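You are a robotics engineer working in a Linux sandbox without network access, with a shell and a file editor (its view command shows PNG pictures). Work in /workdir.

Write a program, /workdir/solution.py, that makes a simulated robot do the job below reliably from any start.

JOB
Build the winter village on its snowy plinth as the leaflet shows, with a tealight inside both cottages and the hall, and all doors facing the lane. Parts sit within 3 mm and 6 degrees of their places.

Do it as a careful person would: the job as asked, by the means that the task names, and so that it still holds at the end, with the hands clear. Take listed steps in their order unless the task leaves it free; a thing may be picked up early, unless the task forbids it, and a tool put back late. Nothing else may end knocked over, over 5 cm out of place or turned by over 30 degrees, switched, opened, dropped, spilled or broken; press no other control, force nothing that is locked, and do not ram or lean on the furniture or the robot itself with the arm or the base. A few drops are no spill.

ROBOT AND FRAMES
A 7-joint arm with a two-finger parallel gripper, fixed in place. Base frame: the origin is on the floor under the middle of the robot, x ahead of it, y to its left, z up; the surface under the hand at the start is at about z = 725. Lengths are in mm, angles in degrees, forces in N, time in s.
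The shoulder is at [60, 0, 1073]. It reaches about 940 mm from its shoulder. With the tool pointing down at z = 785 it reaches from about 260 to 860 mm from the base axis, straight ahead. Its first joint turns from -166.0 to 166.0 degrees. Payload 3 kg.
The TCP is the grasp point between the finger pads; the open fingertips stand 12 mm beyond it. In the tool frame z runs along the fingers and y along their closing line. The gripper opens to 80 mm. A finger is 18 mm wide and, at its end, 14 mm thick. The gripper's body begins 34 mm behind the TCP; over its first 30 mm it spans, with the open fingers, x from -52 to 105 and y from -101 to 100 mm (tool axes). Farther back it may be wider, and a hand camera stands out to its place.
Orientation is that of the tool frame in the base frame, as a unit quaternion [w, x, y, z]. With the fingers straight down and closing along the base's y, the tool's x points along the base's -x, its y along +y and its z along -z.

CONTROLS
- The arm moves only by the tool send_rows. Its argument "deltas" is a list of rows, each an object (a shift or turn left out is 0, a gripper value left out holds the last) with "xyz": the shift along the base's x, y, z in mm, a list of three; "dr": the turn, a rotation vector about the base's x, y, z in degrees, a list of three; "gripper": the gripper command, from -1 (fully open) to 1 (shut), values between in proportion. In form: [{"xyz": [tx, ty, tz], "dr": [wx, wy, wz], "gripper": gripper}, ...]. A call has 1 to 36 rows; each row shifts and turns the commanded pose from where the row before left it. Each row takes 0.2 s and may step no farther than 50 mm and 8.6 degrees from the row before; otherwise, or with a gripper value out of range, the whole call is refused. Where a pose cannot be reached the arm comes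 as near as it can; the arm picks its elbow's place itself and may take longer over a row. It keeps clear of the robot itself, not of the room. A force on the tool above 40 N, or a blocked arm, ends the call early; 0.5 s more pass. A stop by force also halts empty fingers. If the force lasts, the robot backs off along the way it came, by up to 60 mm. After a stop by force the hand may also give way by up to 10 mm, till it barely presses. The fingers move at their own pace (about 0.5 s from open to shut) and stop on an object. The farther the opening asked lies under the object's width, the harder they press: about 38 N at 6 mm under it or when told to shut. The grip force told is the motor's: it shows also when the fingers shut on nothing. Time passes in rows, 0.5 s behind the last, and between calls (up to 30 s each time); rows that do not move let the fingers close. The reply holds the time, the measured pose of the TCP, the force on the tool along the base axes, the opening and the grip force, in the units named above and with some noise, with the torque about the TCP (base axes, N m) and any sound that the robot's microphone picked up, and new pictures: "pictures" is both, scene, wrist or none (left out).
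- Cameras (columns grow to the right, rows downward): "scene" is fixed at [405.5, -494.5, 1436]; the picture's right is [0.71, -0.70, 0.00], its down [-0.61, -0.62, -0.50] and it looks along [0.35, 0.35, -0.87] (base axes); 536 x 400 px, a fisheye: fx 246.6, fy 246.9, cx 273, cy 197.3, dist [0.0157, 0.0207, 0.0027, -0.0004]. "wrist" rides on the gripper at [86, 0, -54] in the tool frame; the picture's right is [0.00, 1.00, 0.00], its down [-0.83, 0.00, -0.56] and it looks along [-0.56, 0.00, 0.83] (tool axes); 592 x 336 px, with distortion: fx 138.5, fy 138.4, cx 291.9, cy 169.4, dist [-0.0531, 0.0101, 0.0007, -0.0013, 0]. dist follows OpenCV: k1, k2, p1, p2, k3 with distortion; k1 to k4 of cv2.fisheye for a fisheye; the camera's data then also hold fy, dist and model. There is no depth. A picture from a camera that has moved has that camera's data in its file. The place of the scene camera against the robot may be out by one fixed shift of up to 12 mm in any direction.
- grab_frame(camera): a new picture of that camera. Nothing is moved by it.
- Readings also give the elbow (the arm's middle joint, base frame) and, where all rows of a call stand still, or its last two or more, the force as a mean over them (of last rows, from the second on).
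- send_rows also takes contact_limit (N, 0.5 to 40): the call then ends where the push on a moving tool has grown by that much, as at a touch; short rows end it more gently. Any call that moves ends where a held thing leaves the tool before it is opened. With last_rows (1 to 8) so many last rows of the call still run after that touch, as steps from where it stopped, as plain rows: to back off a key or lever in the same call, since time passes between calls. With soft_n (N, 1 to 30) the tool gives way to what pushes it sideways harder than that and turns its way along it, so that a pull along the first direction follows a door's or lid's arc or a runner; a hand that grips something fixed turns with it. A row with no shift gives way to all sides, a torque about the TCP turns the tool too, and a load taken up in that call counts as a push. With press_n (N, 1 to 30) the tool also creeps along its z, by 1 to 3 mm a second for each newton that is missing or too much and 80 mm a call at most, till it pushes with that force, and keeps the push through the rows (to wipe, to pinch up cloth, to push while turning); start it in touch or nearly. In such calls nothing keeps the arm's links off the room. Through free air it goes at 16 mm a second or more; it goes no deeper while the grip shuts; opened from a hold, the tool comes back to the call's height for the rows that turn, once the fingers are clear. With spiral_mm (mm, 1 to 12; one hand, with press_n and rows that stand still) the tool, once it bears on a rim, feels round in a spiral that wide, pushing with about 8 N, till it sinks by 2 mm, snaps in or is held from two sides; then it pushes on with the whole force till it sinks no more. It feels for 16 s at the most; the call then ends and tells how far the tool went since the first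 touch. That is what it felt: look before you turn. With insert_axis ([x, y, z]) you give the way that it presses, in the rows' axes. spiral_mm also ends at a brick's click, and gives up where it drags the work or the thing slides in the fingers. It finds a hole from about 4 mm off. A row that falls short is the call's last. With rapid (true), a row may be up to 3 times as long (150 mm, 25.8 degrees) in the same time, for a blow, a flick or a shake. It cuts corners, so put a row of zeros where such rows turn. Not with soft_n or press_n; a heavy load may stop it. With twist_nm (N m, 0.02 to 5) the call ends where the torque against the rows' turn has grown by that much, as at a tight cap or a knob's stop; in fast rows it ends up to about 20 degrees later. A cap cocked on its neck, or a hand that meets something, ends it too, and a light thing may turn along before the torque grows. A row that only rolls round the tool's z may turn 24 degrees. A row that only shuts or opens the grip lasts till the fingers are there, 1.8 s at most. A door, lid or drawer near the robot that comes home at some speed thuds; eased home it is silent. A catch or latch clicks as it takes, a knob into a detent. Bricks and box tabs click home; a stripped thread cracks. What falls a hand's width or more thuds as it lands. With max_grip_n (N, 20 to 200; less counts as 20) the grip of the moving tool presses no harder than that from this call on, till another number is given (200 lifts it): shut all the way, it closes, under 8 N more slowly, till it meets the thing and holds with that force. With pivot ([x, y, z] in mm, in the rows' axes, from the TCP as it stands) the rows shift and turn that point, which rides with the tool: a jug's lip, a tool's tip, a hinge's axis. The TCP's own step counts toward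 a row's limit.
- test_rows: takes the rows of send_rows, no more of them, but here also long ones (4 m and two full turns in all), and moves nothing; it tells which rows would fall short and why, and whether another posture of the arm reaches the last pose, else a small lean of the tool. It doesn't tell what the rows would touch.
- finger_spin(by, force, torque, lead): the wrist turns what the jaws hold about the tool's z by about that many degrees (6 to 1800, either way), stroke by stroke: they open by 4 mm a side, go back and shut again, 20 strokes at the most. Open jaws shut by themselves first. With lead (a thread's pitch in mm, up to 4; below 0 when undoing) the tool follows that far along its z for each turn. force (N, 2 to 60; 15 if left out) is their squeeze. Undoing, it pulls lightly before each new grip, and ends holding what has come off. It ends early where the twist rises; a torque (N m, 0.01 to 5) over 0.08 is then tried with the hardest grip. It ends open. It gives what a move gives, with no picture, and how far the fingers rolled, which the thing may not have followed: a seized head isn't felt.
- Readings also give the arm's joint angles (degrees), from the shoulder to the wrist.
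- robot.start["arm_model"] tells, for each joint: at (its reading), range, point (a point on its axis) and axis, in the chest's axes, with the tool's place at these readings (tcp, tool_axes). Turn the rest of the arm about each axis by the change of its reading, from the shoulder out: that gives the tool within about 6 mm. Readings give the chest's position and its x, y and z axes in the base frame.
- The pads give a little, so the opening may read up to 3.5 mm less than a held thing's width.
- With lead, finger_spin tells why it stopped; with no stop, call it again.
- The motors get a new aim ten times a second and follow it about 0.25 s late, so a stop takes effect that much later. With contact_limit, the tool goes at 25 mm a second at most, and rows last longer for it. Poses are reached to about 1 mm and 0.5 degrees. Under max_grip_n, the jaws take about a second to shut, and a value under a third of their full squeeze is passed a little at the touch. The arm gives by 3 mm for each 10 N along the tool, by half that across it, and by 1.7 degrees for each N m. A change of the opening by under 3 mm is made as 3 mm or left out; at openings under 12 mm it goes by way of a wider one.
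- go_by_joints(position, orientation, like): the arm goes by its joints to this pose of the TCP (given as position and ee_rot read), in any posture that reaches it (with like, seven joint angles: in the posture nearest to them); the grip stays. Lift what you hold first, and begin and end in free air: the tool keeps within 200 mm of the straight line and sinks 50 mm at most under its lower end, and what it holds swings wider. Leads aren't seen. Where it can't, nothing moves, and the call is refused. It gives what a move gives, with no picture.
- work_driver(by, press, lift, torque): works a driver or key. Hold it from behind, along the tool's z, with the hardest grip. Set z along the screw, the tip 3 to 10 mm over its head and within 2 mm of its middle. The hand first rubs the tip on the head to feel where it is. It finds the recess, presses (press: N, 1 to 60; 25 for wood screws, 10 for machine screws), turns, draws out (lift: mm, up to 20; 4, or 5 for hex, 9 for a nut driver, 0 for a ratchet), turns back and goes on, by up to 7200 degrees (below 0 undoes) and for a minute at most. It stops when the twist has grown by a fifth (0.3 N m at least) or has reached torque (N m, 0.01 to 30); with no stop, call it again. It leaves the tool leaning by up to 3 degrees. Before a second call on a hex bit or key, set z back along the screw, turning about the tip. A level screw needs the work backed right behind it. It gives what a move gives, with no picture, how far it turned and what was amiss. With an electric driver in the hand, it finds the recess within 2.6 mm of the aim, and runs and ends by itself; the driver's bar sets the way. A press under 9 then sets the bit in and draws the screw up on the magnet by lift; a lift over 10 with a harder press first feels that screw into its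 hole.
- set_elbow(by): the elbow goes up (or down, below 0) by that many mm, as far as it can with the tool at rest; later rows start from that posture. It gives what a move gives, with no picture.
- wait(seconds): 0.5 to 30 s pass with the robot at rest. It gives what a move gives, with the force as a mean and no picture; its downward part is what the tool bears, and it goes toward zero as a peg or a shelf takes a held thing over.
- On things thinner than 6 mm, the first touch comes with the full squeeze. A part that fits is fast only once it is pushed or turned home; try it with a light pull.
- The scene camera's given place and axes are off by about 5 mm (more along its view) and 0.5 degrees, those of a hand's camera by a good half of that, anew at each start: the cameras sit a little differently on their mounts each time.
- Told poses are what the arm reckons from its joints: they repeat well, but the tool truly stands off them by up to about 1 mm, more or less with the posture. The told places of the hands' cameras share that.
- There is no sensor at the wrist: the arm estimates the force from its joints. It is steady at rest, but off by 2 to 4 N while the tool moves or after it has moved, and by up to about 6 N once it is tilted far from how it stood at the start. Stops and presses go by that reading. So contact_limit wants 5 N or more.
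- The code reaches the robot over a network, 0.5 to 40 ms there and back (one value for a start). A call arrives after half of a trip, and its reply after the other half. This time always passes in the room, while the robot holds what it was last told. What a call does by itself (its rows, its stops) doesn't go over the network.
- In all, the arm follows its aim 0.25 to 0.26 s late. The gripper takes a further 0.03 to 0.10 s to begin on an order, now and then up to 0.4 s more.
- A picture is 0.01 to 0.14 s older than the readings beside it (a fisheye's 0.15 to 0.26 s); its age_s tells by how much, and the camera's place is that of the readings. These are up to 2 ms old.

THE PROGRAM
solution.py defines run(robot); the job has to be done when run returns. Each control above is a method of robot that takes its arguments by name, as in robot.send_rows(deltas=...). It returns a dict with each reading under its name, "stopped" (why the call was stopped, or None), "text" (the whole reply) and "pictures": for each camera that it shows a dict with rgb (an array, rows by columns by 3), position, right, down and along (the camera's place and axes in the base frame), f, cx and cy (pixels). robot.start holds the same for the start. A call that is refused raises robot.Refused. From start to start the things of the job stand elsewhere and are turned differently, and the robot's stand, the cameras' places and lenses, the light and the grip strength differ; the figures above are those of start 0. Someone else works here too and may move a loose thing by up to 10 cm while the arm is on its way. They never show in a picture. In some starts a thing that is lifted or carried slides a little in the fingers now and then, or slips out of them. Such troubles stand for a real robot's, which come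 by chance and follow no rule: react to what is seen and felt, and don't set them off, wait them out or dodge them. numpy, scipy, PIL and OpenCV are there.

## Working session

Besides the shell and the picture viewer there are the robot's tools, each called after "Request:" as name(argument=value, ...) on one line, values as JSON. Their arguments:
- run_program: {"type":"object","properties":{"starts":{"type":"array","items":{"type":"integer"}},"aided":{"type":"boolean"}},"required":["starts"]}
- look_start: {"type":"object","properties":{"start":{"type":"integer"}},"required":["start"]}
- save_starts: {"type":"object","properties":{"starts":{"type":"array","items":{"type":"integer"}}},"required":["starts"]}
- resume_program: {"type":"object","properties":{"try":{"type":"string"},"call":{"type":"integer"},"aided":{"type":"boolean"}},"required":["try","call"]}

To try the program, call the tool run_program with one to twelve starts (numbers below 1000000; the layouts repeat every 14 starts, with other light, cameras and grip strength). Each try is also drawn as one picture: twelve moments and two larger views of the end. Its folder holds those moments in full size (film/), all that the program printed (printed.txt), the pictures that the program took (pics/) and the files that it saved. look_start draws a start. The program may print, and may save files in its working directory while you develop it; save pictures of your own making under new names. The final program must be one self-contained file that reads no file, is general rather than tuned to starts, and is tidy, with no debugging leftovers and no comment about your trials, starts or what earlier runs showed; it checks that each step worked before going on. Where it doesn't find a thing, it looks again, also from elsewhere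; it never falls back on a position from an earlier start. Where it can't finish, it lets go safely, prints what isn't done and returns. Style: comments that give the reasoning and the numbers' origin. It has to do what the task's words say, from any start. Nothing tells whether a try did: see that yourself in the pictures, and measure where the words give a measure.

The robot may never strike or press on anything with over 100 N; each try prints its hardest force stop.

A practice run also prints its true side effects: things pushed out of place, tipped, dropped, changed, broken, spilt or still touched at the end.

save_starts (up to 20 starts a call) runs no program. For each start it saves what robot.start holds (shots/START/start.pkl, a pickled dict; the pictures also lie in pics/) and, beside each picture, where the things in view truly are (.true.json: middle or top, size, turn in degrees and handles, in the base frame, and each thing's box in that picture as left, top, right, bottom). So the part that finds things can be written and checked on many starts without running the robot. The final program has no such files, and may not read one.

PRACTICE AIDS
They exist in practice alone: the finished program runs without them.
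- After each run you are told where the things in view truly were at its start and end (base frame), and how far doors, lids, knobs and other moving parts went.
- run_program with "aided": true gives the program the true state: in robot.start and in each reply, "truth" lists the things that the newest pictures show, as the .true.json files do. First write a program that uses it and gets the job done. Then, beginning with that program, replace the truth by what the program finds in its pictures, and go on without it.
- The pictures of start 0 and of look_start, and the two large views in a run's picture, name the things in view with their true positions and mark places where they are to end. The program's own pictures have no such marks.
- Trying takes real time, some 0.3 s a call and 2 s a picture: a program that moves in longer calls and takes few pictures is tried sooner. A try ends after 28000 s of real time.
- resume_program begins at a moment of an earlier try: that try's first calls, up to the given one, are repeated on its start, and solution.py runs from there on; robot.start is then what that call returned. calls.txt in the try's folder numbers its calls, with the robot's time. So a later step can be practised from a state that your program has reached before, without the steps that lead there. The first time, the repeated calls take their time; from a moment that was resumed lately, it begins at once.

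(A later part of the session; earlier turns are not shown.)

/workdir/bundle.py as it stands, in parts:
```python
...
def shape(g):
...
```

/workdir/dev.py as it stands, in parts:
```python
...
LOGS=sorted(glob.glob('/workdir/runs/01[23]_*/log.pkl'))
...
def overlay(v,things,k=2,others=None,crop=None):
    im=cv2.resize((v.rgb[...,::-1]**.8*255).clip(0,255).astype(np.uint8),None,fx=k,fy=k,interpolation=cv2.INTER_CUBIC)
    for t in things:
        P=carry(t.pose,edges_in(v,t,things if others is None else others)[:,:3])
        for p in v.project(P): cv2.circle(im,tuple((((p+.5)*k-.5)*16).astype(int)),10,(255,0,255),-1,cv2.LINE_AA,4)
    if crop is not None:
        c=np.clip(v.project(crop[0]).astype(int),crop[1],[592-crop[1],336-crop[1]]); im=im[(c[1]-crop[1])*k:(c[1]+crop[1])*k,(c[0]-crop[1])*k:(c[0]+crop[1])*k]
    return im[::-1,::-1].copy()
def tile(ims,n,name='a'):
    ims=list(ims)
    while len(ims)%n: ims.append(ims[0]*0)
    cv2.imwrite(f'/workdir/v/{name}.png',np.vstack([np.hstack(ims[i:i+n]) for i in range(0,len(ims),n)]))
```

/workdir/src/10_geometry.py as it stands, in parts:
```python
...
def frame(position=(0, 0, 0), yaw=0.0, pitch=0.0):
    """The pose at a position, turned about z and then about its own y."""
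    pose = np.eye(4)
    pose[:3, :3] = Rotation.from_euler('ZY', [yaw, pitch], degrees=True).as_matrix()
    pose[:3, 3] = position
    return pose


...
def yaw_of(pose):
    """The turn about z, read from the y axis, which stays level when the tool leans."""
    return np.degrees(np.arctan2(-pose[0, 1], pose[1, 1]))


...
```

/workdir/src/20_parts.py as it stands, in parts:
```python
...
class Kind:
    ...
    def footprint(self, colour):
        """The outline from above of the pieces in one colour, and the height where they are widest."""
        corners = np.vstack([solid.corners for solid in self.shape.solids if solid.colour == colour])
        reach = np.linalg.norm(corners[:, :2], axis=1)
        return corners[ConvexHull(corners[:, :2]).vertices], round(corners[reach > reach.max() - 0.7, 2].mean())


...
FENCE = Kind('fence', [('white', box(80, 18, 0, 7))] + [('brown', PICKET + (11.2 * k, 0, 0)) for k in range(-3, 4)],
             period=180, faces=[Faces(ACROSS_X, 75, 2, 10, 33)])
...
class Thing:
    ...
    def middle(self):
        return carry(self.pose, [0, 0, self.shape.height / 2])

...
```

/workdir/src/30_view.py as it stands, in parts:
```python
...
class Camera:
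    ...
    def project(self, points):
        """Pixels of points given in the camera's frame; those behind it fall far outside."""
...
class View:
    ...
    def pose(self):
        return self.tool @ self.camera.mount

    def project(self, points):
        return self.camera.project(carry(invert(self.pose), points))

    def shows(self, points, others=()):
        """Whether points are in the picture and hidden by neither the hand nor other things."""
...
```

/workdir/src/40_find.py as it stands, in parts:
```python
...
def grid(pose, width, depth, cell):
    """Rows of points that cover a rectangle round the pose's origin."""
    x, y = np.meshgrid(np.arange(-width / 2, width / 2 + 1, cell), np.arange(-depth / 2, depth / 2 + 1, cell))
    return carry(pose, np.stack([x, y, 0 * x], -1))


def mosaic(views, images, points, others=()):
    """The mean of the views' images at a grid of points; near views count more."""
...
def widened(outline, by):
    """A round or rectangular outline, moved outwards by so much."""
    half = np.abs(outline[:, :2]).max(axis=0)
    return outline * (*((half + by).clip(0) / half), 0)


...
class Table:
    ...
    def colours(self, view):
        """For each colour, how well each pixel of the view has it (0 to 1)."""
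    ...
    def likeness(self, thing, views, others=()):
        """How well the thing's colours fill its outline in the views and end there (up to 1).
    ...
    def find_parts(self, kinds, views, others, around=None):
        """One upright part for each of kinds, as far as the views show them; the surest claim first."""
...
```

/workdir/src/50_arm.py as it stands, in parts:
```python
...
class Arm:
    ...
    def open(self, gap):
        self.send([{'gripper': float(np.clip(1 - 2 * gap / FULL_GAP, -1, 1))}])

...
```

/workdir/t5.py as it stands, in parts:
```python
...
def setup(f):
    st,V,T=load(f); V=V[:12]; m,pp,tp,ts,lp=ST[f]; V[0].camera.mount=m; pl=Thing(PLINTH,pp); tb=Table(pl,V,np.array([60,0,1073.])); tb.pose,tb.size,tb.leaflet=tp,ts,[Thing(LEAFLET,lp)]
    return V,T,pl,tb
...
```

```bash
cd /workdir && cat src/40_find.py src/50_arm.py && cat t5.py x_survey.py
```

```text
# ------------------------------------------------------------------------------ finding things

# Hue and its spread in the plane of log(red / green) and log(blue / green), measured against grey.
HUES = {'red': (0, 12), 'brown': (-33, 20), 'cream': (-72, 14), 'amber': (-70, 20),
        'green': (-137, 13), 'teal': (-161, 10), 'blue': (132, 25)}
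SNOW_TO_MAT = 3.2       # how much brighter the plinth is than the grey mat
LEAST_MERIT = 0.15
SHARP_RANGE = 600.0     # from farther away a small part covers too few pixels to tell


def ramp(values, start, end):
    return np.clip((values - start) / (end - start), 0, 1)


def grid(pose, width, depth, cell):
    """Rows of points that cover a rectangle round the pose's origin."""
    x, y = np.meshgrid(np.arange(-width / 2, width / 2 + 1, cell), np.arange(-depth / 2, depth / 2 + 1, cell))
    return carry(pose, np.stack([x, y, 0 * x], -1))


def mosaic(views, images, points, others=()):
    """The mean of the views' images at a grid of points; near views count more."""
    flat = points.reshape(-1, 3)
    total, weight = np.zeros(len(flat)), np.full(len(flat), 0.02)
    for view, image in zip(views, images):
        trust = ramp(np.linalg.norm(flat - view.pose[:3, 3], axis=1), SHARP_RANGE + 150, 200) ** 2
        near = np.flatnonzero(trust)
        pixels = view.project(flat[near])
        seen = sample(view.free, pixels) > 0
        for other in others:
            back = invert(other.pose)
            seen &= ~other.shape.hides(carry(back, flat[near]), carry(back, view.pose[:3, 3]), 3)
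        total[near[seen]] += trust[near[seen]] * sample(image, pixels[seen])
        weight[near[seen]] += trust[near[seen]]
    return (total / weight).reshape(points.shape[:2]).astype(np.float32)


def match_plans(layers, points, yaws):
    """How well plans fit their mosaics at each point of the grid, and at which of the yaws.

    A layer is a mosaic with a plan: outlines painted over one another, each with 1 where the
    mosaic should be high, -1 where it should be low, or 0.
    """
    across = points[0, 1] - points[0, 0]
    cell, turn = np.linalg.norm(across), np.degrees(np.arctan2(across[1], across[0]))
    matches = np.zeros((len(yaws), *points.shape[:2]), np.float32)
    for match, yaw in zip(matches, yaws):
        for flat, plan in layers:
            half = int(np.linalg.norm(plan[0][0], axis=1).max() / cell) + 1
            shades = np.zeros((2 * half + 1, 2 * half + 1), np.float32)
            for outline, shade in plan:
                corners = carry(frame(yaw=yaw - turn), outline)[:, :2] / cell + half
                cv2.fillConvexPoly(shades, (corners * 16).round().astype(np.int32), shade, shift=4)
            shades /= np.where(shades > 0, (shades > 0).sum(), (shades < 0).sum())
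            match += cv2.filter2D(flat, -1, shades, borderType=cv2.BORDER_CONSTANT)
    return matches.max(axis=0), np.array(yaws)[matches.argmax(axis=0)]


def best_places(layers, points, yaws, count=1):
    match, yaw = match_plans(layers, points, yaws)
    peaks = np.flatnonzero((match == cv2.dilate(match, np.ones((7, 7)))) & (match >= 0.4 * match.max()))
    peaks = peaks[np.argsort(-match.flat[peaks])][:count]
    return [frame(points.reshape(-1, 3)[peak], yaw.flat[peak]) for peak in peaks]


def widened(outline, by):
    """A round or rectangular outline, moved outwards by so much."""
    half = np.abs(outline[:, :2]).max(axis=0)
    return outline * (*((half + by).clip(0) / half), 0)


def find_plinth(views, height):
    """Seeks a bright slab with dark recesses, which needs no knowledge of the light."""
    points = grid(frame([450, 100, height + PLINTH_TOP]), 1500, 1700, 5)
    blues = [np.log(view.light[..., 2] + 0.02) for view in views]
    flat = mosaic(views, [blue - cv2.blur(blue, (61, 61)) for blue in blues], points)
    plan = [(rectangle(490, 250, 0), -1), (rectangle(440, 200, 0), 1)] + [(rim, -1) for rim in RECESSES]
    return raised(best_places([(flat, plan)], points, range(0, 360, 3))[0], -PLINTH_TOP)


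class Table:
    """The grey mat with the kit on it. Its y points away from the robot, at the wall behind it."""

    def __init__(self, plinth, views, shoulder):
        self.plinth, self.leaflet = plinth, []
        away = np.sign(plinth.pose[:2, 1] @ (plinth.pose[:2, 3] - shoulder[:2]))
        self.pose, self.size = frame(plinth.pose[:3, 3], yaw_of(plinth.pose) + 90 - 90 * away), (900, 400)
        # The light's colour is the same in all pictures, and the snow shows it.
        snow = np.median(np.vstack([self.snow_in(view) for view in views]), axis=0)
        self.cast = snow / snow[1]

    def snow_in(self, view):
        points = raised(self.plinth.pose, PLINTH_TOP)
        points = grid(points, 420, 180, 15).reshape(-1, 3)
        return sample(view.light, view.project(points[view.shows(points)]))

    def colours(self, view):
        """For each colour, how well each pixel of the view has it (0 to 1)."""
        if view.colours is None:
            light = view.light / self.cast
            light = np.log(light / self.exposure(view, light) + 0.02)
            red, blue, shade = light[..., 0] - light[..., 1], light[..., 2] - light[..., 1], light.mean(axis=2)
            strength, hue = np.hypot(red, blue), np.degrees(np.arctan2(blue, red))
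            found = {name: ramp(strength, 0.12, 0.3) * np.exp(-0.25 * (wrap(hue - middle) / spread) ** 4)
                     for name, (middle, spread) in HUES.items()}
            found['amber'] *= ramp(shade, -1.2, -0.6)
            found['white'] = ramp(strength, 0.3, 0.18) * ramp(shade, 0.25, 0.6)
            found['black'] = ramp(strength, 0.4, 0.25) * ramp(shade, -0.5, -1.1)
            found['mat'] = ramp(strength, 0.18, 0.1) * ramp(np.abs(shade + 0.2), 0.9, 0.7)
            view.colours = {name: image.astype(np.float32) for name, image in found.items()}
        return view.colours

    def exposure(self, view, light):
        """How bright the mat is in this picture: each one is exposed anew."""
        points = grid(self.pose, *self.size, 20).reshape(-1, 3)
        points = points[np.linalg.norm(points - view.pose[:3, 3], axis=1) < SHARP_RANGE]
        spots = sample(light, view.project(points[view.shows(points, [self.plinth, *self.leaflet])])).clip(1e-3)
        grey = spots[np.ptp(np.log(spots), axis=1) < 0.15]
        if len(grey) >= 20:
            return np.median(grey)
        snow = self.snow_in(view)
        return np.median(snow[:, 1]) / SNOW_TO_MAT if len(snow) >= 20 else np.median(light)

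    def measure(self, views):
        """Finds the rectangle that holds the most mat and the least else."""
        cell = 10.0
        points = grid(self.pose, 1800, 1200, cell)
        mat = mosaic(views, [self.colours(view)['mat'] for view in views], points, self.leaflet)
        for thing in (self.plinth, *self.leaflet):
            mat[thing.shape.distance(carry(invert(thing.pose), points) + (0, 0, 1)) < 10] = 1
        best, middle = (-np.inf,), np.array(mat.shape[::-1]) // 2
        for turn in np.arange(-15, 15.1, 0.5):
            turned = cv2.warpAffine(mat, cv2.getRotationMatrix2D(middle.astype(float), turn, 1), mat.shape[::-1]) - 0.45
            spans = [slice(at - 10, at + 10) for at in middle]
            for axis in (0, 1) * 2:
                gains = turned[spans[1]].sum(axis=0) if axis == 0 else turned[:, spans[0]].sum(axis=1)
                sums, at = np.r_[0, gains.cumsum()], middle[axis]
                spans[axis] = slice(sums[:at].argmin(), at + sums[at:].argmax())
            best = max(best, (turned[spans[1], spans[0]].sum(), turn, spans), key=lambda entry: entry[0])
        _, turn, spans = best
        centre = (np.array([span.start + span.stop - 1 for span in spans]) / 2 - middle) * cell
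        self.pose = self.pose @ frame(yaw=turn) @ frame([*centre, 0])
        self.size = tuple((span.stop - span.start) * cell for span in spans)

    def find_leaflet(self, views):
        """Seeks the white card's lower edge behind the plinth; tells how well its outline fits."""
        points = grid(self.pose, *self.size, 5)
        white = mosaic(views, [self.colours(view)['white'] for view in views], points)
        white[self.plinth.shape.distance(carry(invert(self.plinth.pose), points) + (0, 0, 1)) < 20] = 0
        plan = [(rectangle(470, 80, 0, y=-87), -1), (rectangle(420, 50, 0, y=-72), 1)]
        foot = best_places([(white, plan)], points, yaw_of(self.pose) + np.arange(-30, 31))[0]
        # White parts beside it mislead along that edge, so its ends are sought higher up.
        face = foot @ frame([0, -38, 140]) @ frame(yaw=90, pitch=-66.6) @ frame(yaw=-90)
        strip = mosaic(views, [self.colours(view)['white'] for view in views], grid(face, 900, 100, 5)).mean(axis=0)
        shift = 5 * np.convolve(strip, np.ones(85), 'same').argmax() - 450
        leaflet = Thing(LEAFLET, foot @ frame([shift, 0, 0]))
        self.leaflet = [leaflet]
        return fit(leaflet, views, upright(LEAFLET, 10, 2), reaches=(5, 3, 2))

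    def inside(self, points):
        """How far points lie inside the mat's edges."""
        return (np.array(self.size) / 2 - np.abs(carry(invert(self.pose), points)[..., :2])).min(axis=-1)

    def likeness(self, thing, views, others=()):
        """How well the thing's colours fill its outline in the views and end there (up to 1).

        None if no view shows enough of it.
        """
        paints = thing.kind.colours
        sums, weights = np.zeros((2, len(paints))), np.zeros((2, len(paints)))
        for view in views:
            eye = view.pose[:3, 3]
            pixels = view.project(carry(thing.pose, thing.shape.corners))
            low = np.maximum(pixels.min(axis=0) - 5, 0).astype(int)
            high = np.minimum(pixels.max(axis=0) + 6, view.free.shape[::-1]).astype(int)
            distance = np.linalg.norm(thing.middle - eye)
            if (high - low < 8).any() or distance > SHARP_RANGE + thing.shape.size or np.abs(pixels).max() > 1500:
                continue
            window = np.s_[low[1]:high[1], low[0]:high[0]]
            labels, free = np.zeros(high[::-1] - low[::-1], np.uint8), view.free[window].copy()
            for solid in thing.shape.solids:
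                if solid.colour:
                    view.paint(labels, low, carry(thing.pose, solid.corners), paints.index(solid.colour) + 1)
            for rim in thing.shape.rims:
                # The ground shows through an open box.
                openings = np.zeros((2, *free.shape), np.uint8)
                for opening, outline in zip(openings, (rim, rim * (1, 1, 0))):
                    view.paint(opening, low, carry(thing.pose, outline), 1)
                free[openings.all(axis=0)] = 0
            for other in in_the_way(others, eye, thing):
                # A nearer thing hides this one. A farther one only says nothing about its surround.
                cover = np.zeros_like(free)
                for solid in other.shape.solids:
                    view.paint(cover, low, carry(other.pose, solid.corners), 1)
                in_front = other.shape.hides(carry(invert(other.pose), thing.middle[None]),
                                             carry(invert(other.pose), eye), thing.shape.size / 2)[0]
                free[(cover > 0) & ((in_front and other.kind is not PLINTH) | (labels == 0))] = 0
            free = free > 0
            if (free & (labels > 0)).sum() < 0.35 * max((labels > 0).sum(), 20):
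                continue
            near, far = (cv2.dilate(labels, np.ones((k, k), np.uint8)) > 0 for k in (3, 7))
            for index, paint in enumerate(paints):
                image = self.colours(view)[paint][window]
                for side, region in enumerate((labels == index + 1, far & ~near)):
                    sums[side, index] += image[region & free].sum()
                    weights[side, index] += (region & free).sum()
        if not weights[0].any():
            return None
        # Small marks such as a chimney or a flame count for more than their area.
        fill, spill = sums / np.maximum(weights, 1)
        return np.average(fill - spill, weights=np.sqrt(weights[0]))

    def candidates(self, kind, count, views, others, points):
        """The likeliest upright places of a kind of part on a grid of points, each with its merit."""
        free = self.inside(points) > -10
        for other in others:
            free &= other.shape.distance(carry(invert(other.pose), points) + (0, 0, 10)) > 0
        layers = []
        for colour in kind.colours:
            # A point inside a part has the part's colour from wherever it is seen.
            outline, height = kind.footprint(colour)
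            flat = mosaic(views, [self.colours(view)[colour] for view in views], points + (0, 0, height), self.leaflet)
            plan = [(widened(outline, by), shade) for by, shade in ((11, -1), (2, 0), (-2, 1))]
            layers.append((flat * free, plan + [(widened(rim, -5), 0) for rim in kind.shape.rims]))
        found = []
        for pose in best_places(layers, points, range(0, kind.period or 1, 6), count):
            thing = Thing(kind, pose)
            near = sorted(views, key=lambda view: np.linalg.norm(view.pose[:3, 3] - pose[:3, 3]))[:8]
            edges = fit(thing, near, upright(kind, 4, 5), others, reaches=(3, 2, 1.3, 1.3))
            found.append(((self.likeness(thing, near, others) or 0) * edges, thing))
        return found

    def find_parts(self, kinds, views, others, around=None):
        """One upright part for each of kinds, as far as the views show them; the surest claim first."""
        wanted, found = collections.Counter(kinds), []
        # A part that was moved is within 100 mm of where it stood.
        points = grid(self.pose, *self.size, 4) if around is None else grid(
            frame([*around[:2], self.pose[2, 3]]), 360, 360, 3)
        entries = [entry for kind, count in wanted.items()
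                   for entry in self.candidates(kind, count + 3, views, others, points)]
        for merit, thing in sorted(entries, key=lambda entry: -entry[0]):
            thing.merit = merit
            if merit > LEAST_MERIT and wanted[thing.kind] and not any(overlap(thing, other) for other in found):
                wanted[thing.kind] -= 1
                found.append(thing)
        self.entries = entries
        return found


def overlap(thing, other):
    """Whether two things would stand deep in one another."""
    points = carry(invert(other.pose) @ thing.pose, np.vstack([thing.shape.edges[:, :3], (0, 0, 10)]))
    return thing.distance_to(other.pose[:3, 3]) < 15 or other.shape.distance(points).min() < -4


def upright(kind, shift, turn):
    """How far the pose of a thing that stands on a known level may be out."""
    return [shift, shift, 0.01, 0.01, 0.01, turn if kind.period else 0.01]


# ----------------------------------------------------------------------------------------- arm

class Kinematics:
    """The arm's model, to tell what it reaches and to choose postures with the elbow up."""

    def __init__(self, start):
        model = start['arm_model']
        chest, axes = np.array(start['chest position']), np.array(start['chest axes'])
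        self.zero = np.array(model['at'])
        self.low, self.high = np.array(model['range']).T
        self.points = chest + np.array(model['point']) @ axes
        self.axes = np.array(model['axis']) @ axes
        self.tool = frame(chest + np.array(model['tcp']) @ axes)
        self.tool[:3, :3] = Rotation.from_matrix((np.array(model['tool_axes']) @ axes).T).as_matrix()
        self.shoulder = self.points[0]

    def forward(self, joints):
        """The TCP's pose, and a point and the direction of each joint's axis."""
        turns = Rotation.from_rotvec(self.axes * np.radians(joints - self.zero)[:, None]).as_matrix()
        moved, points, axes = np.eye(4), [], []
        for turn, point, axis in zip(turns, self.points, self.axes):
            points.append(carry(moved, point))
            axes.append(moved[:3, :3] @ axis)
            moved[:3, 3] += moved[:3, :3] @ (point - turn @ point)
            moved[:3, :3] = moved[:3, :3] @ turn
        return moved @ self.tool, np.array(points), np.array(axes)

    def azimuth(self, point):
        return np.degrees(np.arctan2(*(point[1::-1] - self.shoulder[1::-1])))

    def posture(self, pose, near=None):
        """Joint angles for a pose, well inside their ranges; None if there are none."""
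        if near is None:
            azimuth, middle = self.azimuth(pose[:3, 3]), (self.low[6] + self.high[6]) / 2
            near = [azimuth, 30, 0, 115, 0, 35, middle + wrap(azimuth - yaw_of(pose) - middle)]
        joints = np.array(near, float)
        for _ in range(25):
            tool, points, axes = self.forward(joints)
            # 300 mm of shift weigh as much as a radian of turn.
            miss = step_between(tool, pose) * np.repeat([1 / 300, np.pi / 180], 3)
            rates = np.vstack([np.cross(axes, tool[:3, 3] - points).T / 300, axes.T])
            inverse = rates.T @ np.linalg.inv(rates @ rates.T + 1e-3 * np.eye(6))
            # The spare freedom draws the third joint towards zero, where the elbow is highest.
            pull = -0.3 * np.radians(joints) * (np.arange(7) == 2)
            step = np.degrees(inverse @ (miss - rates @ pull) + pull)
            joints = np.clip(joints + step * min(1, 25 / (np.abs(step).max() + 1e-9)),
                             self.low + JOINT_RESERVE, self.high - JOINT_RESERVE)
            if np.abs(step).max() < 0.3:
                break
        # Under 40 degrees at the elbow the arm is as good as stretched.
        return joints if np.abs(miss).max() < 0.004 and joints[3] > 40 else None


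class Arm:
    """Moves, grips and takes pictures. Every move starts from the pose that was last measured."""

    def __init__(self, robot):
        self.robot, self.reply = robot, robot.start
        self.kinematics, self.camera = Kinematics(robot.start), Camera(robot.start)

    @property
    def pose(self):
        return told_pose(self.reply)

    @property
    def joints(self):
        return np.array(self.reply['joint angles'])

    @property
    def gap(self):
        return self.reply['finger_gap']

    def send(self, rows, **options):
        """Runs rows until one is stopped or falls short; tells whether all of them ran."""
        for first in range(0, len(rows), 36):
            self.reply = self.robot.send_rows(deltas=rows[first:first + 36], **options)
            if self.reply['stopped'] or 'out of reach' in self.reply['text']:
                return False
        return True

    def rows_along(self, poses, pace=35.0):
        """Rows through poses, each of at most pace mm and 7 degrees."""
        rows, last = [], self.pose
        for pose in poses:
            step = step_between(last, pose)
            count = int(max(np.linalg.norm(step[:3]) / pace, np.linalg.norm(step[3:]) / 7)) + 1
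            rows += [{'xyz': list(step[:3] / count), 'dr': list(step[3:] / count)}] * count
            last = pose
        return rows

    def move(self, *poses, pace=35.0, **options):
        return self.send(self.rows_along(poses, pace), **options)

    def settle(self, pose, within=0.3):
        """Takes out what the joints' friction leaves of a move."""
        for _ in range(4):
            miss = step_between(self.pose, pose)
            if np.linalg.norm(miss[:3]) < within and np.linalg.norm(miss[3:]) < 0.3:
                break
            self.move(pose)

    def swing(self, pose, joints):
        """Goes to a pose by the joints, which also undoes the elbow's drift under rows."""
        self.reply = self.robot.go_by_joints(
            position=list(pose[:3, 3]), like=list(joints),
            orientation=list(np.roll(Rotation.from_matrix(pose[:3, :3]).as_quat(), 1)))
        return not self.reply['stopped']

    def open(self, gap):
        self.send([{'gripper': float(np.clip(1 - 2 * gap / FULL_GAP, -1, 1))}])

    def shut(self, force):
        self.send([{'gripper': 1.0}], max_grip_n=force)

    def look(self):
        """A picture at rest: the still row outlasts the picture's age."""
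        self.send([{}], pictures='wrist')
        return View(self.camera, self.reply)
import sys
exec(open('dev.py').read())
ST=pickle.load(open('state.pkl','rb'))
def setup(f):
    st,V,T=load(f); V=V[:12]; m,pp,tp,ts,lp=ST[f]; V[0].camera.mount=m; pl=Thing(PLINTH,pp); tb=Table(pl,V,np.array([60,0,1073.])); tb.pose,tb.size,tb.leaflet=tp,ts,[Thing(LEAFLET,lp)]
    return V,T,pl,tb
if __name__=='__main__':
  for f in LOGS[int(sys.argv[1])::2]:
    V,T,pl,tb=setup(f); t0=time.time()
    F=tb.find_parts([s.kind for s in STEPS],V,[pl,*tb.leaflet])
    s=''
    for t in sorted(F,key=lambda t:t.kind.name):
        m=[o for o in T if o.kind is t.kind and o.distance_to(t.pose[:3,3])<12]
        if m:
            d=step_between(m[0].pose,t.pose); P=t.kind.period; a=abs((d[5]+P/2)%P-P/2) if P else 0; e=np.linalg.norm(d[:2])
            s+=f' {t.kind.name[:3]} {t.merit:.2f}'+(f'!{e:.0f}/{a:.0f}' if e>3 or a>3 else '')
        else: s+=f' {t.kind.name[:3]} {t.merit:.2f}'+('?' if t.kind in (LAMP,FENCE) else '!!!')
    rest=[(m,t) for m,t in tb.entries if not any(overlap(t,o) for o in F)]; m,t=max(rest,key=lambda e:e[0])
    print(f[14:25],len(F),round(time.time()-t0),s,'| next',t.kind.name,round(m,2))
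import pickle
JOINT_RESERVE=8; FULL_GAP=80; CAMERA_PLACE=(86,0,-54)
def hand_outline(gap): return None
np.set_printoptions(suppress=True,precision=2,linewidth=200)
def run(robot):
    a=Arm(robot); log=[]
    def go(pose,pic=True):
        q=a.kinematics.posture(pose); a.swing(pose,q)
        if pic: a.look(); log.append(a.reply)
        e=step_between(pose,a.pose)
        if np.abs(e).max()>2 or np.abs(a.joints-q).max()>5: print(e,q,a.joints)
    def pol(az,r,z): return carry(frame([60,0,0],az),[r,0,z])
    a.move(raised(a.pose,1060-a.pose[2,3]))
    for az in [85,55,25,-5,-35,-65]: go(tool_frame(pol(az,450,1040),az-80))
    for az in [-45,-17,11,39,67,95]: go(tool_frame(pol(az,680,1040),az+90))
    pl=[t for r in log for t in r['truth'] if t['name']=='snowy plinth'][0]
    c=np.array(pl['centre']); n=frame(yaw=pl['yaw'])[:3,1]
    if n@(c-[60,0,0])<0: n=-n
    yaw=np.degrees(np.arctan2(n[1],n[0]))
    q=c+n*60; go(tool_frame([q[0],q[1],1040],yaw+180),False)
    q=c+n*130; a.move(tool_frame([q[0],q[1],910],yaw+180,-20)); a.look(); log.append(a.reply)
    pickle.dump((robot.start,log),open('log.pkl','wb'))
```

```bash
cd /workdir && cat o0.txt o1.txt; cat t3.py; ls runs runs/012_start14 runs/012_start14/pics | head -80
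```

```text
012_start14 18 13  bel 0.70 blu 0.65 fen 0.29 fir 0.50 fir 0.44 fir 0.42 hal 0.78 lam 0.54 lam 0.53 lon 0.62 red 0.16!11/89 sho 0.68 sho 0.57 spi 0.59 tea 0.55 tea 0.45 tea 0.44 tow 0.74 | next hall 0.07
012_start16 18 13  bel 0.58 blu 0.61 fen 0.21? fir 0.43 fir 0.43 fir 0.43 hal 0.67 lam 0.41? lam 0.41? lon 0.62 red 0.67 sho 0.64 sho 0.58 spi 0.48 tea 0.60 tea 0.53 tea 0.52 tow 0.71 | next red cottage 0.06
012_start18 18 13  bel 0.58 blu 0.52 fen 0.23? fir 0.43 fir 0.39 fir 0.37 hal 0.61 lam 0.48? lam 0.36? lon 0.47 red 0.56 sho 0.62 sho 0.61 spi 0.48 tea 0.55 tea 0.50 tea 0.39 tow 0.21!5/17 | next fence 0.05
012_start20 17 14  bel 0.54 blu 0.58 fen 0.16? fir 0.43 fir 0.41 fir 0.38 hal 0.79 lam 0.44? lam 0.37? lon 0.63 sho 0.60 sho 0.59 spi 0.48 tea 0.53 tea 0.47 tea 0.42 tow 0.33!5/18 | next tower 0.13
012_start22 18 15  bel 0.60 blu 0.36!7/0 fen 0.35? fir 0.45 fir 0.44 fir 0.44 hal 0.81 lam 0.59? lam 0.53? lon 0.63 red 0.71 sho 0.70 sho 0.66 spi 0.53 tea 0.56 tea 0.54 tea 0.54 tow 0.28!5/35 | next hall 0.07
012_start24 17 12  bel 0.63 blu 0.65 fen 0.24? fir 0.46 fir 0.44 fir 0.39 hal 0.69 lam 0.58? lam 0.48? lon 0.62 sho 0.69 sho 0.57 spi 0.54 tea 0.54 tea 0.53 tea 0.44 tow 0.52 | next red cottage 0.1
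013_start26 18 13  bel 0.59 blu 0.60 fen 0.21? fir 0.47 fir 0.41 fir 0.41 hal 0.76 lam 0.52? lam 0.46? lon 0.68 red 0.20!!! sho 0.64 sho 0.57 spi 0.62 tea 0.54 tea 0.52 tea 0.49 tow 0.18!!! | next lamp 0.08
012_start15 18 13  bel 0.70 blu 0.40 fen 0.31? fir 0.47 fir 0.47 fir 0.45 hal 0.81 lam 0.47? lam 0.40? lon 0.69 red 0.16!8/84 sho 0.61 sho 0.59 spi 0.61 tea 0.54 tea 0.53 tea 0.52 tow 0.66 | next tower 0.2
012_start17 18 14  bel 0.66 blu 0.57 fen 0.24? fir 0.48 fir 0.45 fir 0.44 hal 0.69 lam 0.49? lam 0.45? lon 0.60 red 0.17!!! sho 0.72 sho 0.59 spi 0.50 tea 0.58 tea 0.58 tea 0.52 tow 0.74 | next hall 0.09
012_start19 18 14  bel 0.60 blu 0.68 fen 0.26? fir 0.52 fir 0.49 fir 0.45 hal 0.74 lam 0.59? lam 0.48? lon 0.63 red 0.19!!! sho 0.72 sho 0.61 spi 0.61 tea 0.54 tea 0.51 tea 0.45 tow 0.76 | next fence 0.05
012_start21 17 14  bel 0.73 blu 0.66 fen 0.30? fir 0.48 fir 0.46 fir 0.43 hal 0.51 lam 0.53? lam 0.40? lon 0.71 sho 0.72 sho 0.65 spi 0.52 tea 0.52 tea 0.51 tea 0.47 tow 0.71 | next red cottage 0.12
012_start23 17 14  bel 0.62 blu 0.68 fen 0.39? fir 0.44 fir 0.43 fir 0.38 hal 0.79 lam 0.50? lam 0.50? lon 0.69 sho 0.61 sho 0.61 spi 0.48 tea 0.54 tea 0.52 tea 0.40 tow 0.80 | next red cottage 0.1
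012_start25 17 12  bel 0.70 blu 0.58 fen 0.23? fir 0.47 fir 0.46 fir 0.43 hal 0.74 lam 0.47? lam 0.47? lon 0.63 sho 0.73 sho 0.61 spi 0.46 tea 0.53 tea 0.53 tea 0.48 tow 0.63 | next red cottage 0.07
013_start27 18 13  bel 0.67 blu 0.48 fen 0.36? fir 0.43 fir 0.41 fir 0.25 hal 0.69 lam 0.51 lam 0.48 lon 0.61 red 0.62 sho 0.66 sho 0.65 spi 0.50 tea 0.52 tea 0.48 tea 0.46 tow 0.66 | next hall 0.06
exec(open('dev.py').read())
ims=[];ims2=[];ST={}
for f in LOGS:
    st,V,T=load(f); V=V[:12]; t0=time.time(); tp=[t for t in T if t.kind is PLINTH][0]
    pl=Thing(PLINTH,find_plinth(V,725.))
    sh=fit(pl,V,[8,8,1,.01,.01,3],reaches=(5,4,3,2,1.3,1.3),calibrate=True)
    tb=Table(pl,V,np.array([60,0,1073.]))
    tb.measure(V); sh=tb.find_leaflet(V); lf=tb.leaflet[0]
    print(f[14:25],round(sh,2),lf.pose[:3,3],round(yaw_of(lf.pose),1),carry(invert(tb.pose),lf.pose[:3,3]))
    ST[f]=(V[0].camera.mount,pl.pose,tb.pose,tb.size,lf.pose)
    ims.append(overlay(max(V,key=lambda v:len(edges_in(v,lf,[]))),[lf],1))
    up=unit(np.array([0,113,268.])); P=carry(lf.pose,np.array([0,-97,0])+np.arange(-210,210,1.)[None,:,None]*[1,0,0]+np.arange(280,0,-1.)[:,None,None]*up)
    def q(v):
        c=carry(lf.pose,[60,-30,170]); d=v.pose[:3,3]-c
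        return v.shows(P[60:160:10,210::10].reshape(-1,3)).mean()**3*(d@(lf.pose[:3,:3]@[0,-.92,.39]))/np.linalg.norm(d)**2.5
    v=max(V,key=q); ims2.append((sample(v.rgb,v.project(P))[...,::-1]*255).clip(0,255).astype(np.uint8))
tile(ims[:6],3,'b'); tile(ims2,4); pickle.dump(ST,open('state.pkl','wb'))
runs:
002_start1
003_start4
004_start4
005_start18
006_start4
007_start4
008_start4
009_start9
010_start0
010_start1
011_start0
011_start1
011_start2
011_start3
011_start4
011_start5
011_start6
012_start14
012_start15
012_start16
012_start17
012_start18
012_start19
012_start20
012_start21
012_start22
012_start23
012_start24
012_start25
013_start26
013_start27

runs/012_start14:
calls.txt
film
film.png
log.pkl
pics
printed.txt
solution.py

runs/012_start14/pics:
000_scene.json
000_scene.png
000_wrist.json
000_wrist.png
003_wrist.json
003_wrist.png
006_wrist.json
006_wrist.png
008_wrist.json
008_wrist.png
011_wrist.json
011_wrist.png
013_wrist.json
013_wrist.png
016_wrist.json
016_wrist.png
019_wrist.json
019_wrist.png
021_wrist.json
021_wrist.png
023_wrist.json
023_wrist.png
026_wrist.json
026_wrist.png
029_wrist.json
029_wrist.png
031_wrist.json
031_wrist.png
035_wrist.json
035_wrist.png
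```

View /workdir/start0/pics/000_scene.png

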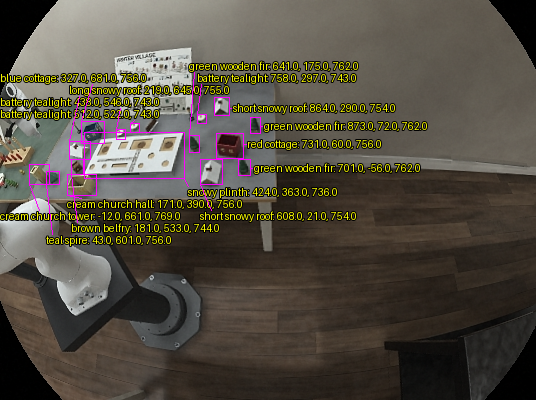

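```bash
cd /workdir && cat > t6.py <<'E'
exec(open('t5.py').read().split("if __name__")[0])
ims=[]
for f in LOGS[:8]:
    V,T,pl,tb=setup(f)
    t=[t for t in T if t.kind is RED][0]
    v=min([v for v in V if v.shows(t.middle[None])[0]],key=lambda v:np.linalg.norm(v.pose[:3,3]-t.middle))
    c=v.project(t.middle).astype(int); c=np.clip(c,30,[562,306]); w=np.s_[c[1]-30:c[1]+30,c[0]-30:c[0]+30]
    a=cv2.resize((v.rgb[w][...,::-1]*255).clip(0,255).astype(np.uint8),(180,180),interpolation=cv2.INTER_NEAREST)
    b=cv2.resize((np.repeat(tb.colours(v)['red'][w][...,None],3,2)*255).astype(np.uint8),(180,180),interpolation=cv2.INTER_NEAREST)
    pts=grid(frame(t.pose[:3,3],yaw_of(t.pose)),176,176,4)
    row=[a,b]
    for h in (15,31,50,60):
        m=mosaic(V,[tb.colours(v)['red'] for v in V],pts+(0,0,h))
        row.append(cv2.resize((np.repeat(m[...,None],3,2)*255).clip(0,255).astype(np.uint8),(180,180),interpolation=cv2.INTER_NEAREST))
    ims+=row
    print(f[14:25],tb.likeness(t,V,[pl]))
tile(ims,6)
E
python t6.py
```

```text
012_start14 0.8308968708881035
012_start15 0.880498625384224
012_start16 0.894759961048332
012_start17 0.8768695433212497
012_start18 0.856001117339919
012_start19 0.841844795554269
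012_start20 0.7960903564780067
012_start21 0.864598350178159
```

View /workdir/v/a.png

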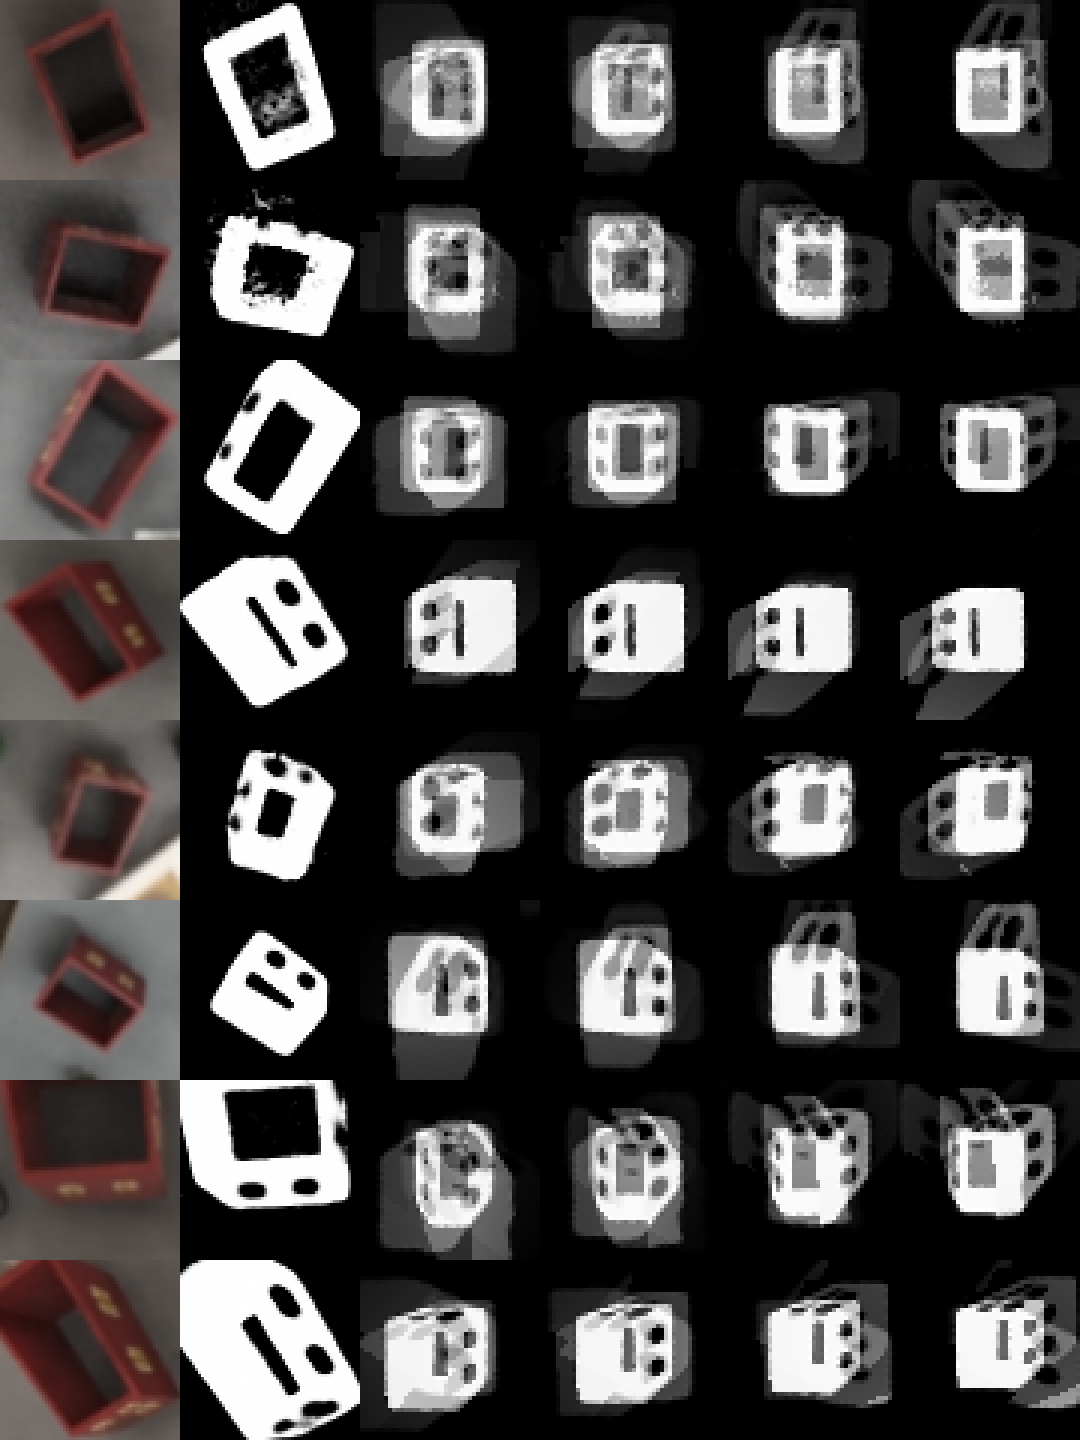

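```bash
cd /workdir && python - <<'E'
import re
p='src/20_parts.py'; s=open(p).read()
s=s.replace('''        """The outline from above of the pieces in one colour, and the height where they are widest."""
        corners = np.vstack([solid.corners for solid in self.shape.solids if solid.colour == colour])
        reach = np.linalg.norm(corners[:, :2], axis=1)
        return corners[ConvexHull(corners[:, :2]).vertices], round(corners[reach > reach.max() - 0.7, 2].mean())
''','''        """The outline from above of the pieces in one colour, and the heights at which it holds."""
        corners = np.vstack([solid.corners for solid in self.shape.solids if solid.colour == colour])
        reach = np.linalg.norm(corners[:, :2], axis=1)
        widest = corners[reach > reach.max() - 0.7, 2]
        heights = (widest.min() + 2, widest.max() - 2) if np.ptp(widest) > 25 else (widest.mean(),)
        return corners[ConvexHull(corners[:, :2]).vertices], heights
''')
open(p,'w').write(s)
p='src/40_find.py'; s=open(p).read()
s=s.replace('''            outline, height = kind.footprint(colour)
            flat = mosaic(views, [self.colours(view)[colour] for view in views], points + (0, 0, height), self.leaflet)
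            plan = [(widened(outline, by), shade) for by, shade in ((11, -1), (2, 0), (-2, 1))]
            layers.append((flat * free, plan + [(widened(rim, -5), 0) for rim in kind.shape.rims]))
''','''            outline, heights = kind.footprint(colour)
            images = [self.colours(view)[colour] for view in views]
            flat = np.min([mosaic(views, images, points + (0, 0, z), self.leaflet) for z in heights], axis=0)
            plan = [(widened(outline, by), shade) for by, shade in ((11, -1), (2, 0), (-2, 1))]
            layers.append((flat * free, plan + [(widened(rim, -5), 0) for rim in kind.shape.rims]))
''')
open(p,'w').write(s)
E
(python t5.py 0 > o0.txt & python t5.py 1 > o1.txt; wait); cat o0.txt o1.txt
```

```text
012_start14 18 25  bel 0.70 blu 0.65 fen 0.30 fir 0.50 fir 0.44 fir 0.42 hal 0.79 lam 0.54 lam 0.53 lon 0.62 red 0.75 sho 0.68 sho 0.57 spi 0.59 tea 0.55 tea 0.45 tea 0.44 tow 0.72 | next long roof 0.02
012_start16 18 25  bel 0.58 blu 0.60 fen 0.22? fir 0.43 fir 0.43 fir 0.43 hal 0.66 lam 0.41? lam 0.41? lon 0.61 red 0.67 sho 0.65 sho 0.58 spi 0.48 tea 0.60 tea 0.53 tea 0.52 tow 0.71 | next fence 0.06
012_start18 18 24  bel 0.58 blu 0.52 fen 0.23? fir 0.43 fir 0.39 fir 0.37 hal 0.61 lam 0.48? lam 0.36? lon 0.48 red 0.56 sho 0.61 sho 0.60 spi 0.48 tea 0.55 tea 0.50 tea 0.39 tow 0.70 | next fence 0.06
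012_start20 17 25  bel 0.56 blu 0.59 fir 0.43 fir 0.41 fir 0.38 hal 0.79 lam 0.44? lam 0.37? lon 0.63 red 0.48 sho 0.60 sho 0.59 spi 0.48 tea 0.53 tea 0.47 tea 0.42 tow 0.73 | next fence 0.04
012_start22 18 24  bel 0.59 blu 0.66 fen 0.36? fir 0.45 fir 0.44 fir 0.44 hal 0.83 lam 0.59? lam 0.53? lon 0.63 red 0.71 sho 0.70 sho 0.66 spi 0.53 tea 0.56 tea 0.54 tea 0.54 tow 0.80 | next fence 0.05
012_start24 17 24  bel 0.63 blu 0.65 fir 0.46 fir 0.44 fir 0.39 hal 0.69 lam 0.58? lam 0.48? lon 0.61 red 0.67 sho 0.69 sho 0.57 spi 0.54 tea 0.54 tea 0.53 tea 0.44 tow 0.52 | next fence 0.05
013_start26 18 28  bel 0.59 blu 0.59 fen 0.21? fir 0.47 fir 0.41 fir 0.41 hal 0.77 lam 0.52? lam 0.46? lon 0.68 red 0.58 sho 0.64 sho 0.57 spi 0.62 tea 0.54 tea 0.52 tea 0.49 tow 0.62 | next lamp 0.08
012_start15 18 25  bel 0.69 blu 0.62 fen 0.31? fir 0.47 fir 0.47 fir 0.45 hal 0.81 lam 0.47? lam 0.40? lon 0.69 red 0.66 sho 0.61 sho 0.59 spi 0.61 tea 0.54 tea 0.53 tea 0.52 tow 0.67 | next hall 0.14
012_start17 17 25  bel 0.66 blu 0.58 fir 0.48 fir 0.45 fir 0.44 hal 0.69 lam 0.49? lam 0.45? lon 0.60 red 0.60 sho 0.71 sho 0.58 spi 0.50 tea 0.58 tea 0.58 tea 0.52 tow 0.74 | next fence 0.06
012_start19 18 22  bel 0.60 blu 0.68 fen 0.26? fir 0.52 fir 0.49 fir 0.45 hal 0.74 lam 0.59? lam 0.48? lon 0.64 red 0.58 sho 0.72 sho 0.61 spi 0.62 tea 0.54 tea 0.51 tea 0.45 tow 0.76 | next hall 0.11
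012_start21 18 24  bel 0.74 blu 0.66 fen 0.29? fir 0.48 fir 0.46 fir 0.43 hal 0.80 lam 0.53? lam 0.40? lon 0.71 red 0.71 sho 0.72 sho 0.64 spi 0.52 tea 0.52 tea 0.51 tea 0.47 tow 0.71 | next fence 0.06
012_start23 17 26  bel 0.61 blu 0.67 fir 0.44 fir 0.43 fir 0.38 hal 0.80 lam 0.50? lam 0.50? lon 0.69 red 0.65 sho 0.61 sho 0.61 spi 0.48 tea 0.54 tea 0.52 tea 0.40 tow 0.80 | next fence 0.05
012_start25 18 25  bel 0.69 blu 0.58 fen 0.21? fir 0.47 fir 0.46 fir 0.43 hal 0.72 lam 0.47? lam 0.47? lon 0.62 red 0.65 sho 0.73 sho 0.62 spi 0.46 tea 0.53 tea 0.53 tea 0.48 tow 0.64 | next lamp 0.07
013_start27 18 27  bel 0.67 blu 0.52 fen 0.36? fir 0.43 fir 0.41 fir 0.25 hal 0.69 lam 0.51 lam 0.48 lon 0.61 red 0.63 sho 0.66 sho 0.65 spi 0.50 tea 0.52 tea 0.48 tea 0.46 tow 0.66 | next fence 0.05
```

```bash
cd /workdir && sed -i 's/if np.ptp(widest) > 25 else/if np.ptp(widest) > 30 else/' src/20_parts.py && grep -n "np.ptp(widest)" src/20_parts.py && cat > t7.py <<'E'
exec(open('t5.py').read().split("if __name__")[0])
ims=[]
for f in LOGS[:12]:
    V,T,pl,tb=setup(f)
    F=tb.find_parts([FENCE],V,[pl,*tb.leaflet])
    m,t=max(tb.entries,key=lambda e:e[0])
    vs=sorted([v for v in V if v.shows(t.middle[None])[0]],key=lambda v:np.linalg.norm(v.pose[:3,3]-t.middle))[:2]
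    for v in vs:
        ims+= [overlay(v,[],4,crop=(t.middle,28)),overlay(v,[t],4,crop=(t.middle,28))][:2 if v is vs[0] else 1]
    print(f[14:25],round(m,2),round(tb.likeness(t,V,[pl]),2),t.pose[:2,3])
tile(ims,6)
E
python t7.py
```

```text
59:        heights = (widest.min() + 2, widest.max() - 2) if np.ptp(widest) > 30 else (widest.mean(),)
012_start14 0.29 0.55 [574.64 446.78]
012_start15 0.31 0.56 [872.03  59.69]
012_start16 0.21 0.57 [ 372.36 -531.13]
012_start17 0.24 0.55 [ 354.03 -466.55]
012_start18 0.23 0.58 [ 546.07 -614.04]
012_start19 0.26 0.51 [526.36  41.53]
012_start20 0.16 0.42 [766.7  241.26]
012_start21 0.3 0.56 [843.75 -41.68]
012_start22 0.35 0.55 [932.72  13.21]
012_start23 0.39 0.51 [ 619.2  -104.53]
012_start24 0.24 0.44 [498.17 515.4 ]
012_start25 0.23 0.52 [794.23  67.2 ]
```

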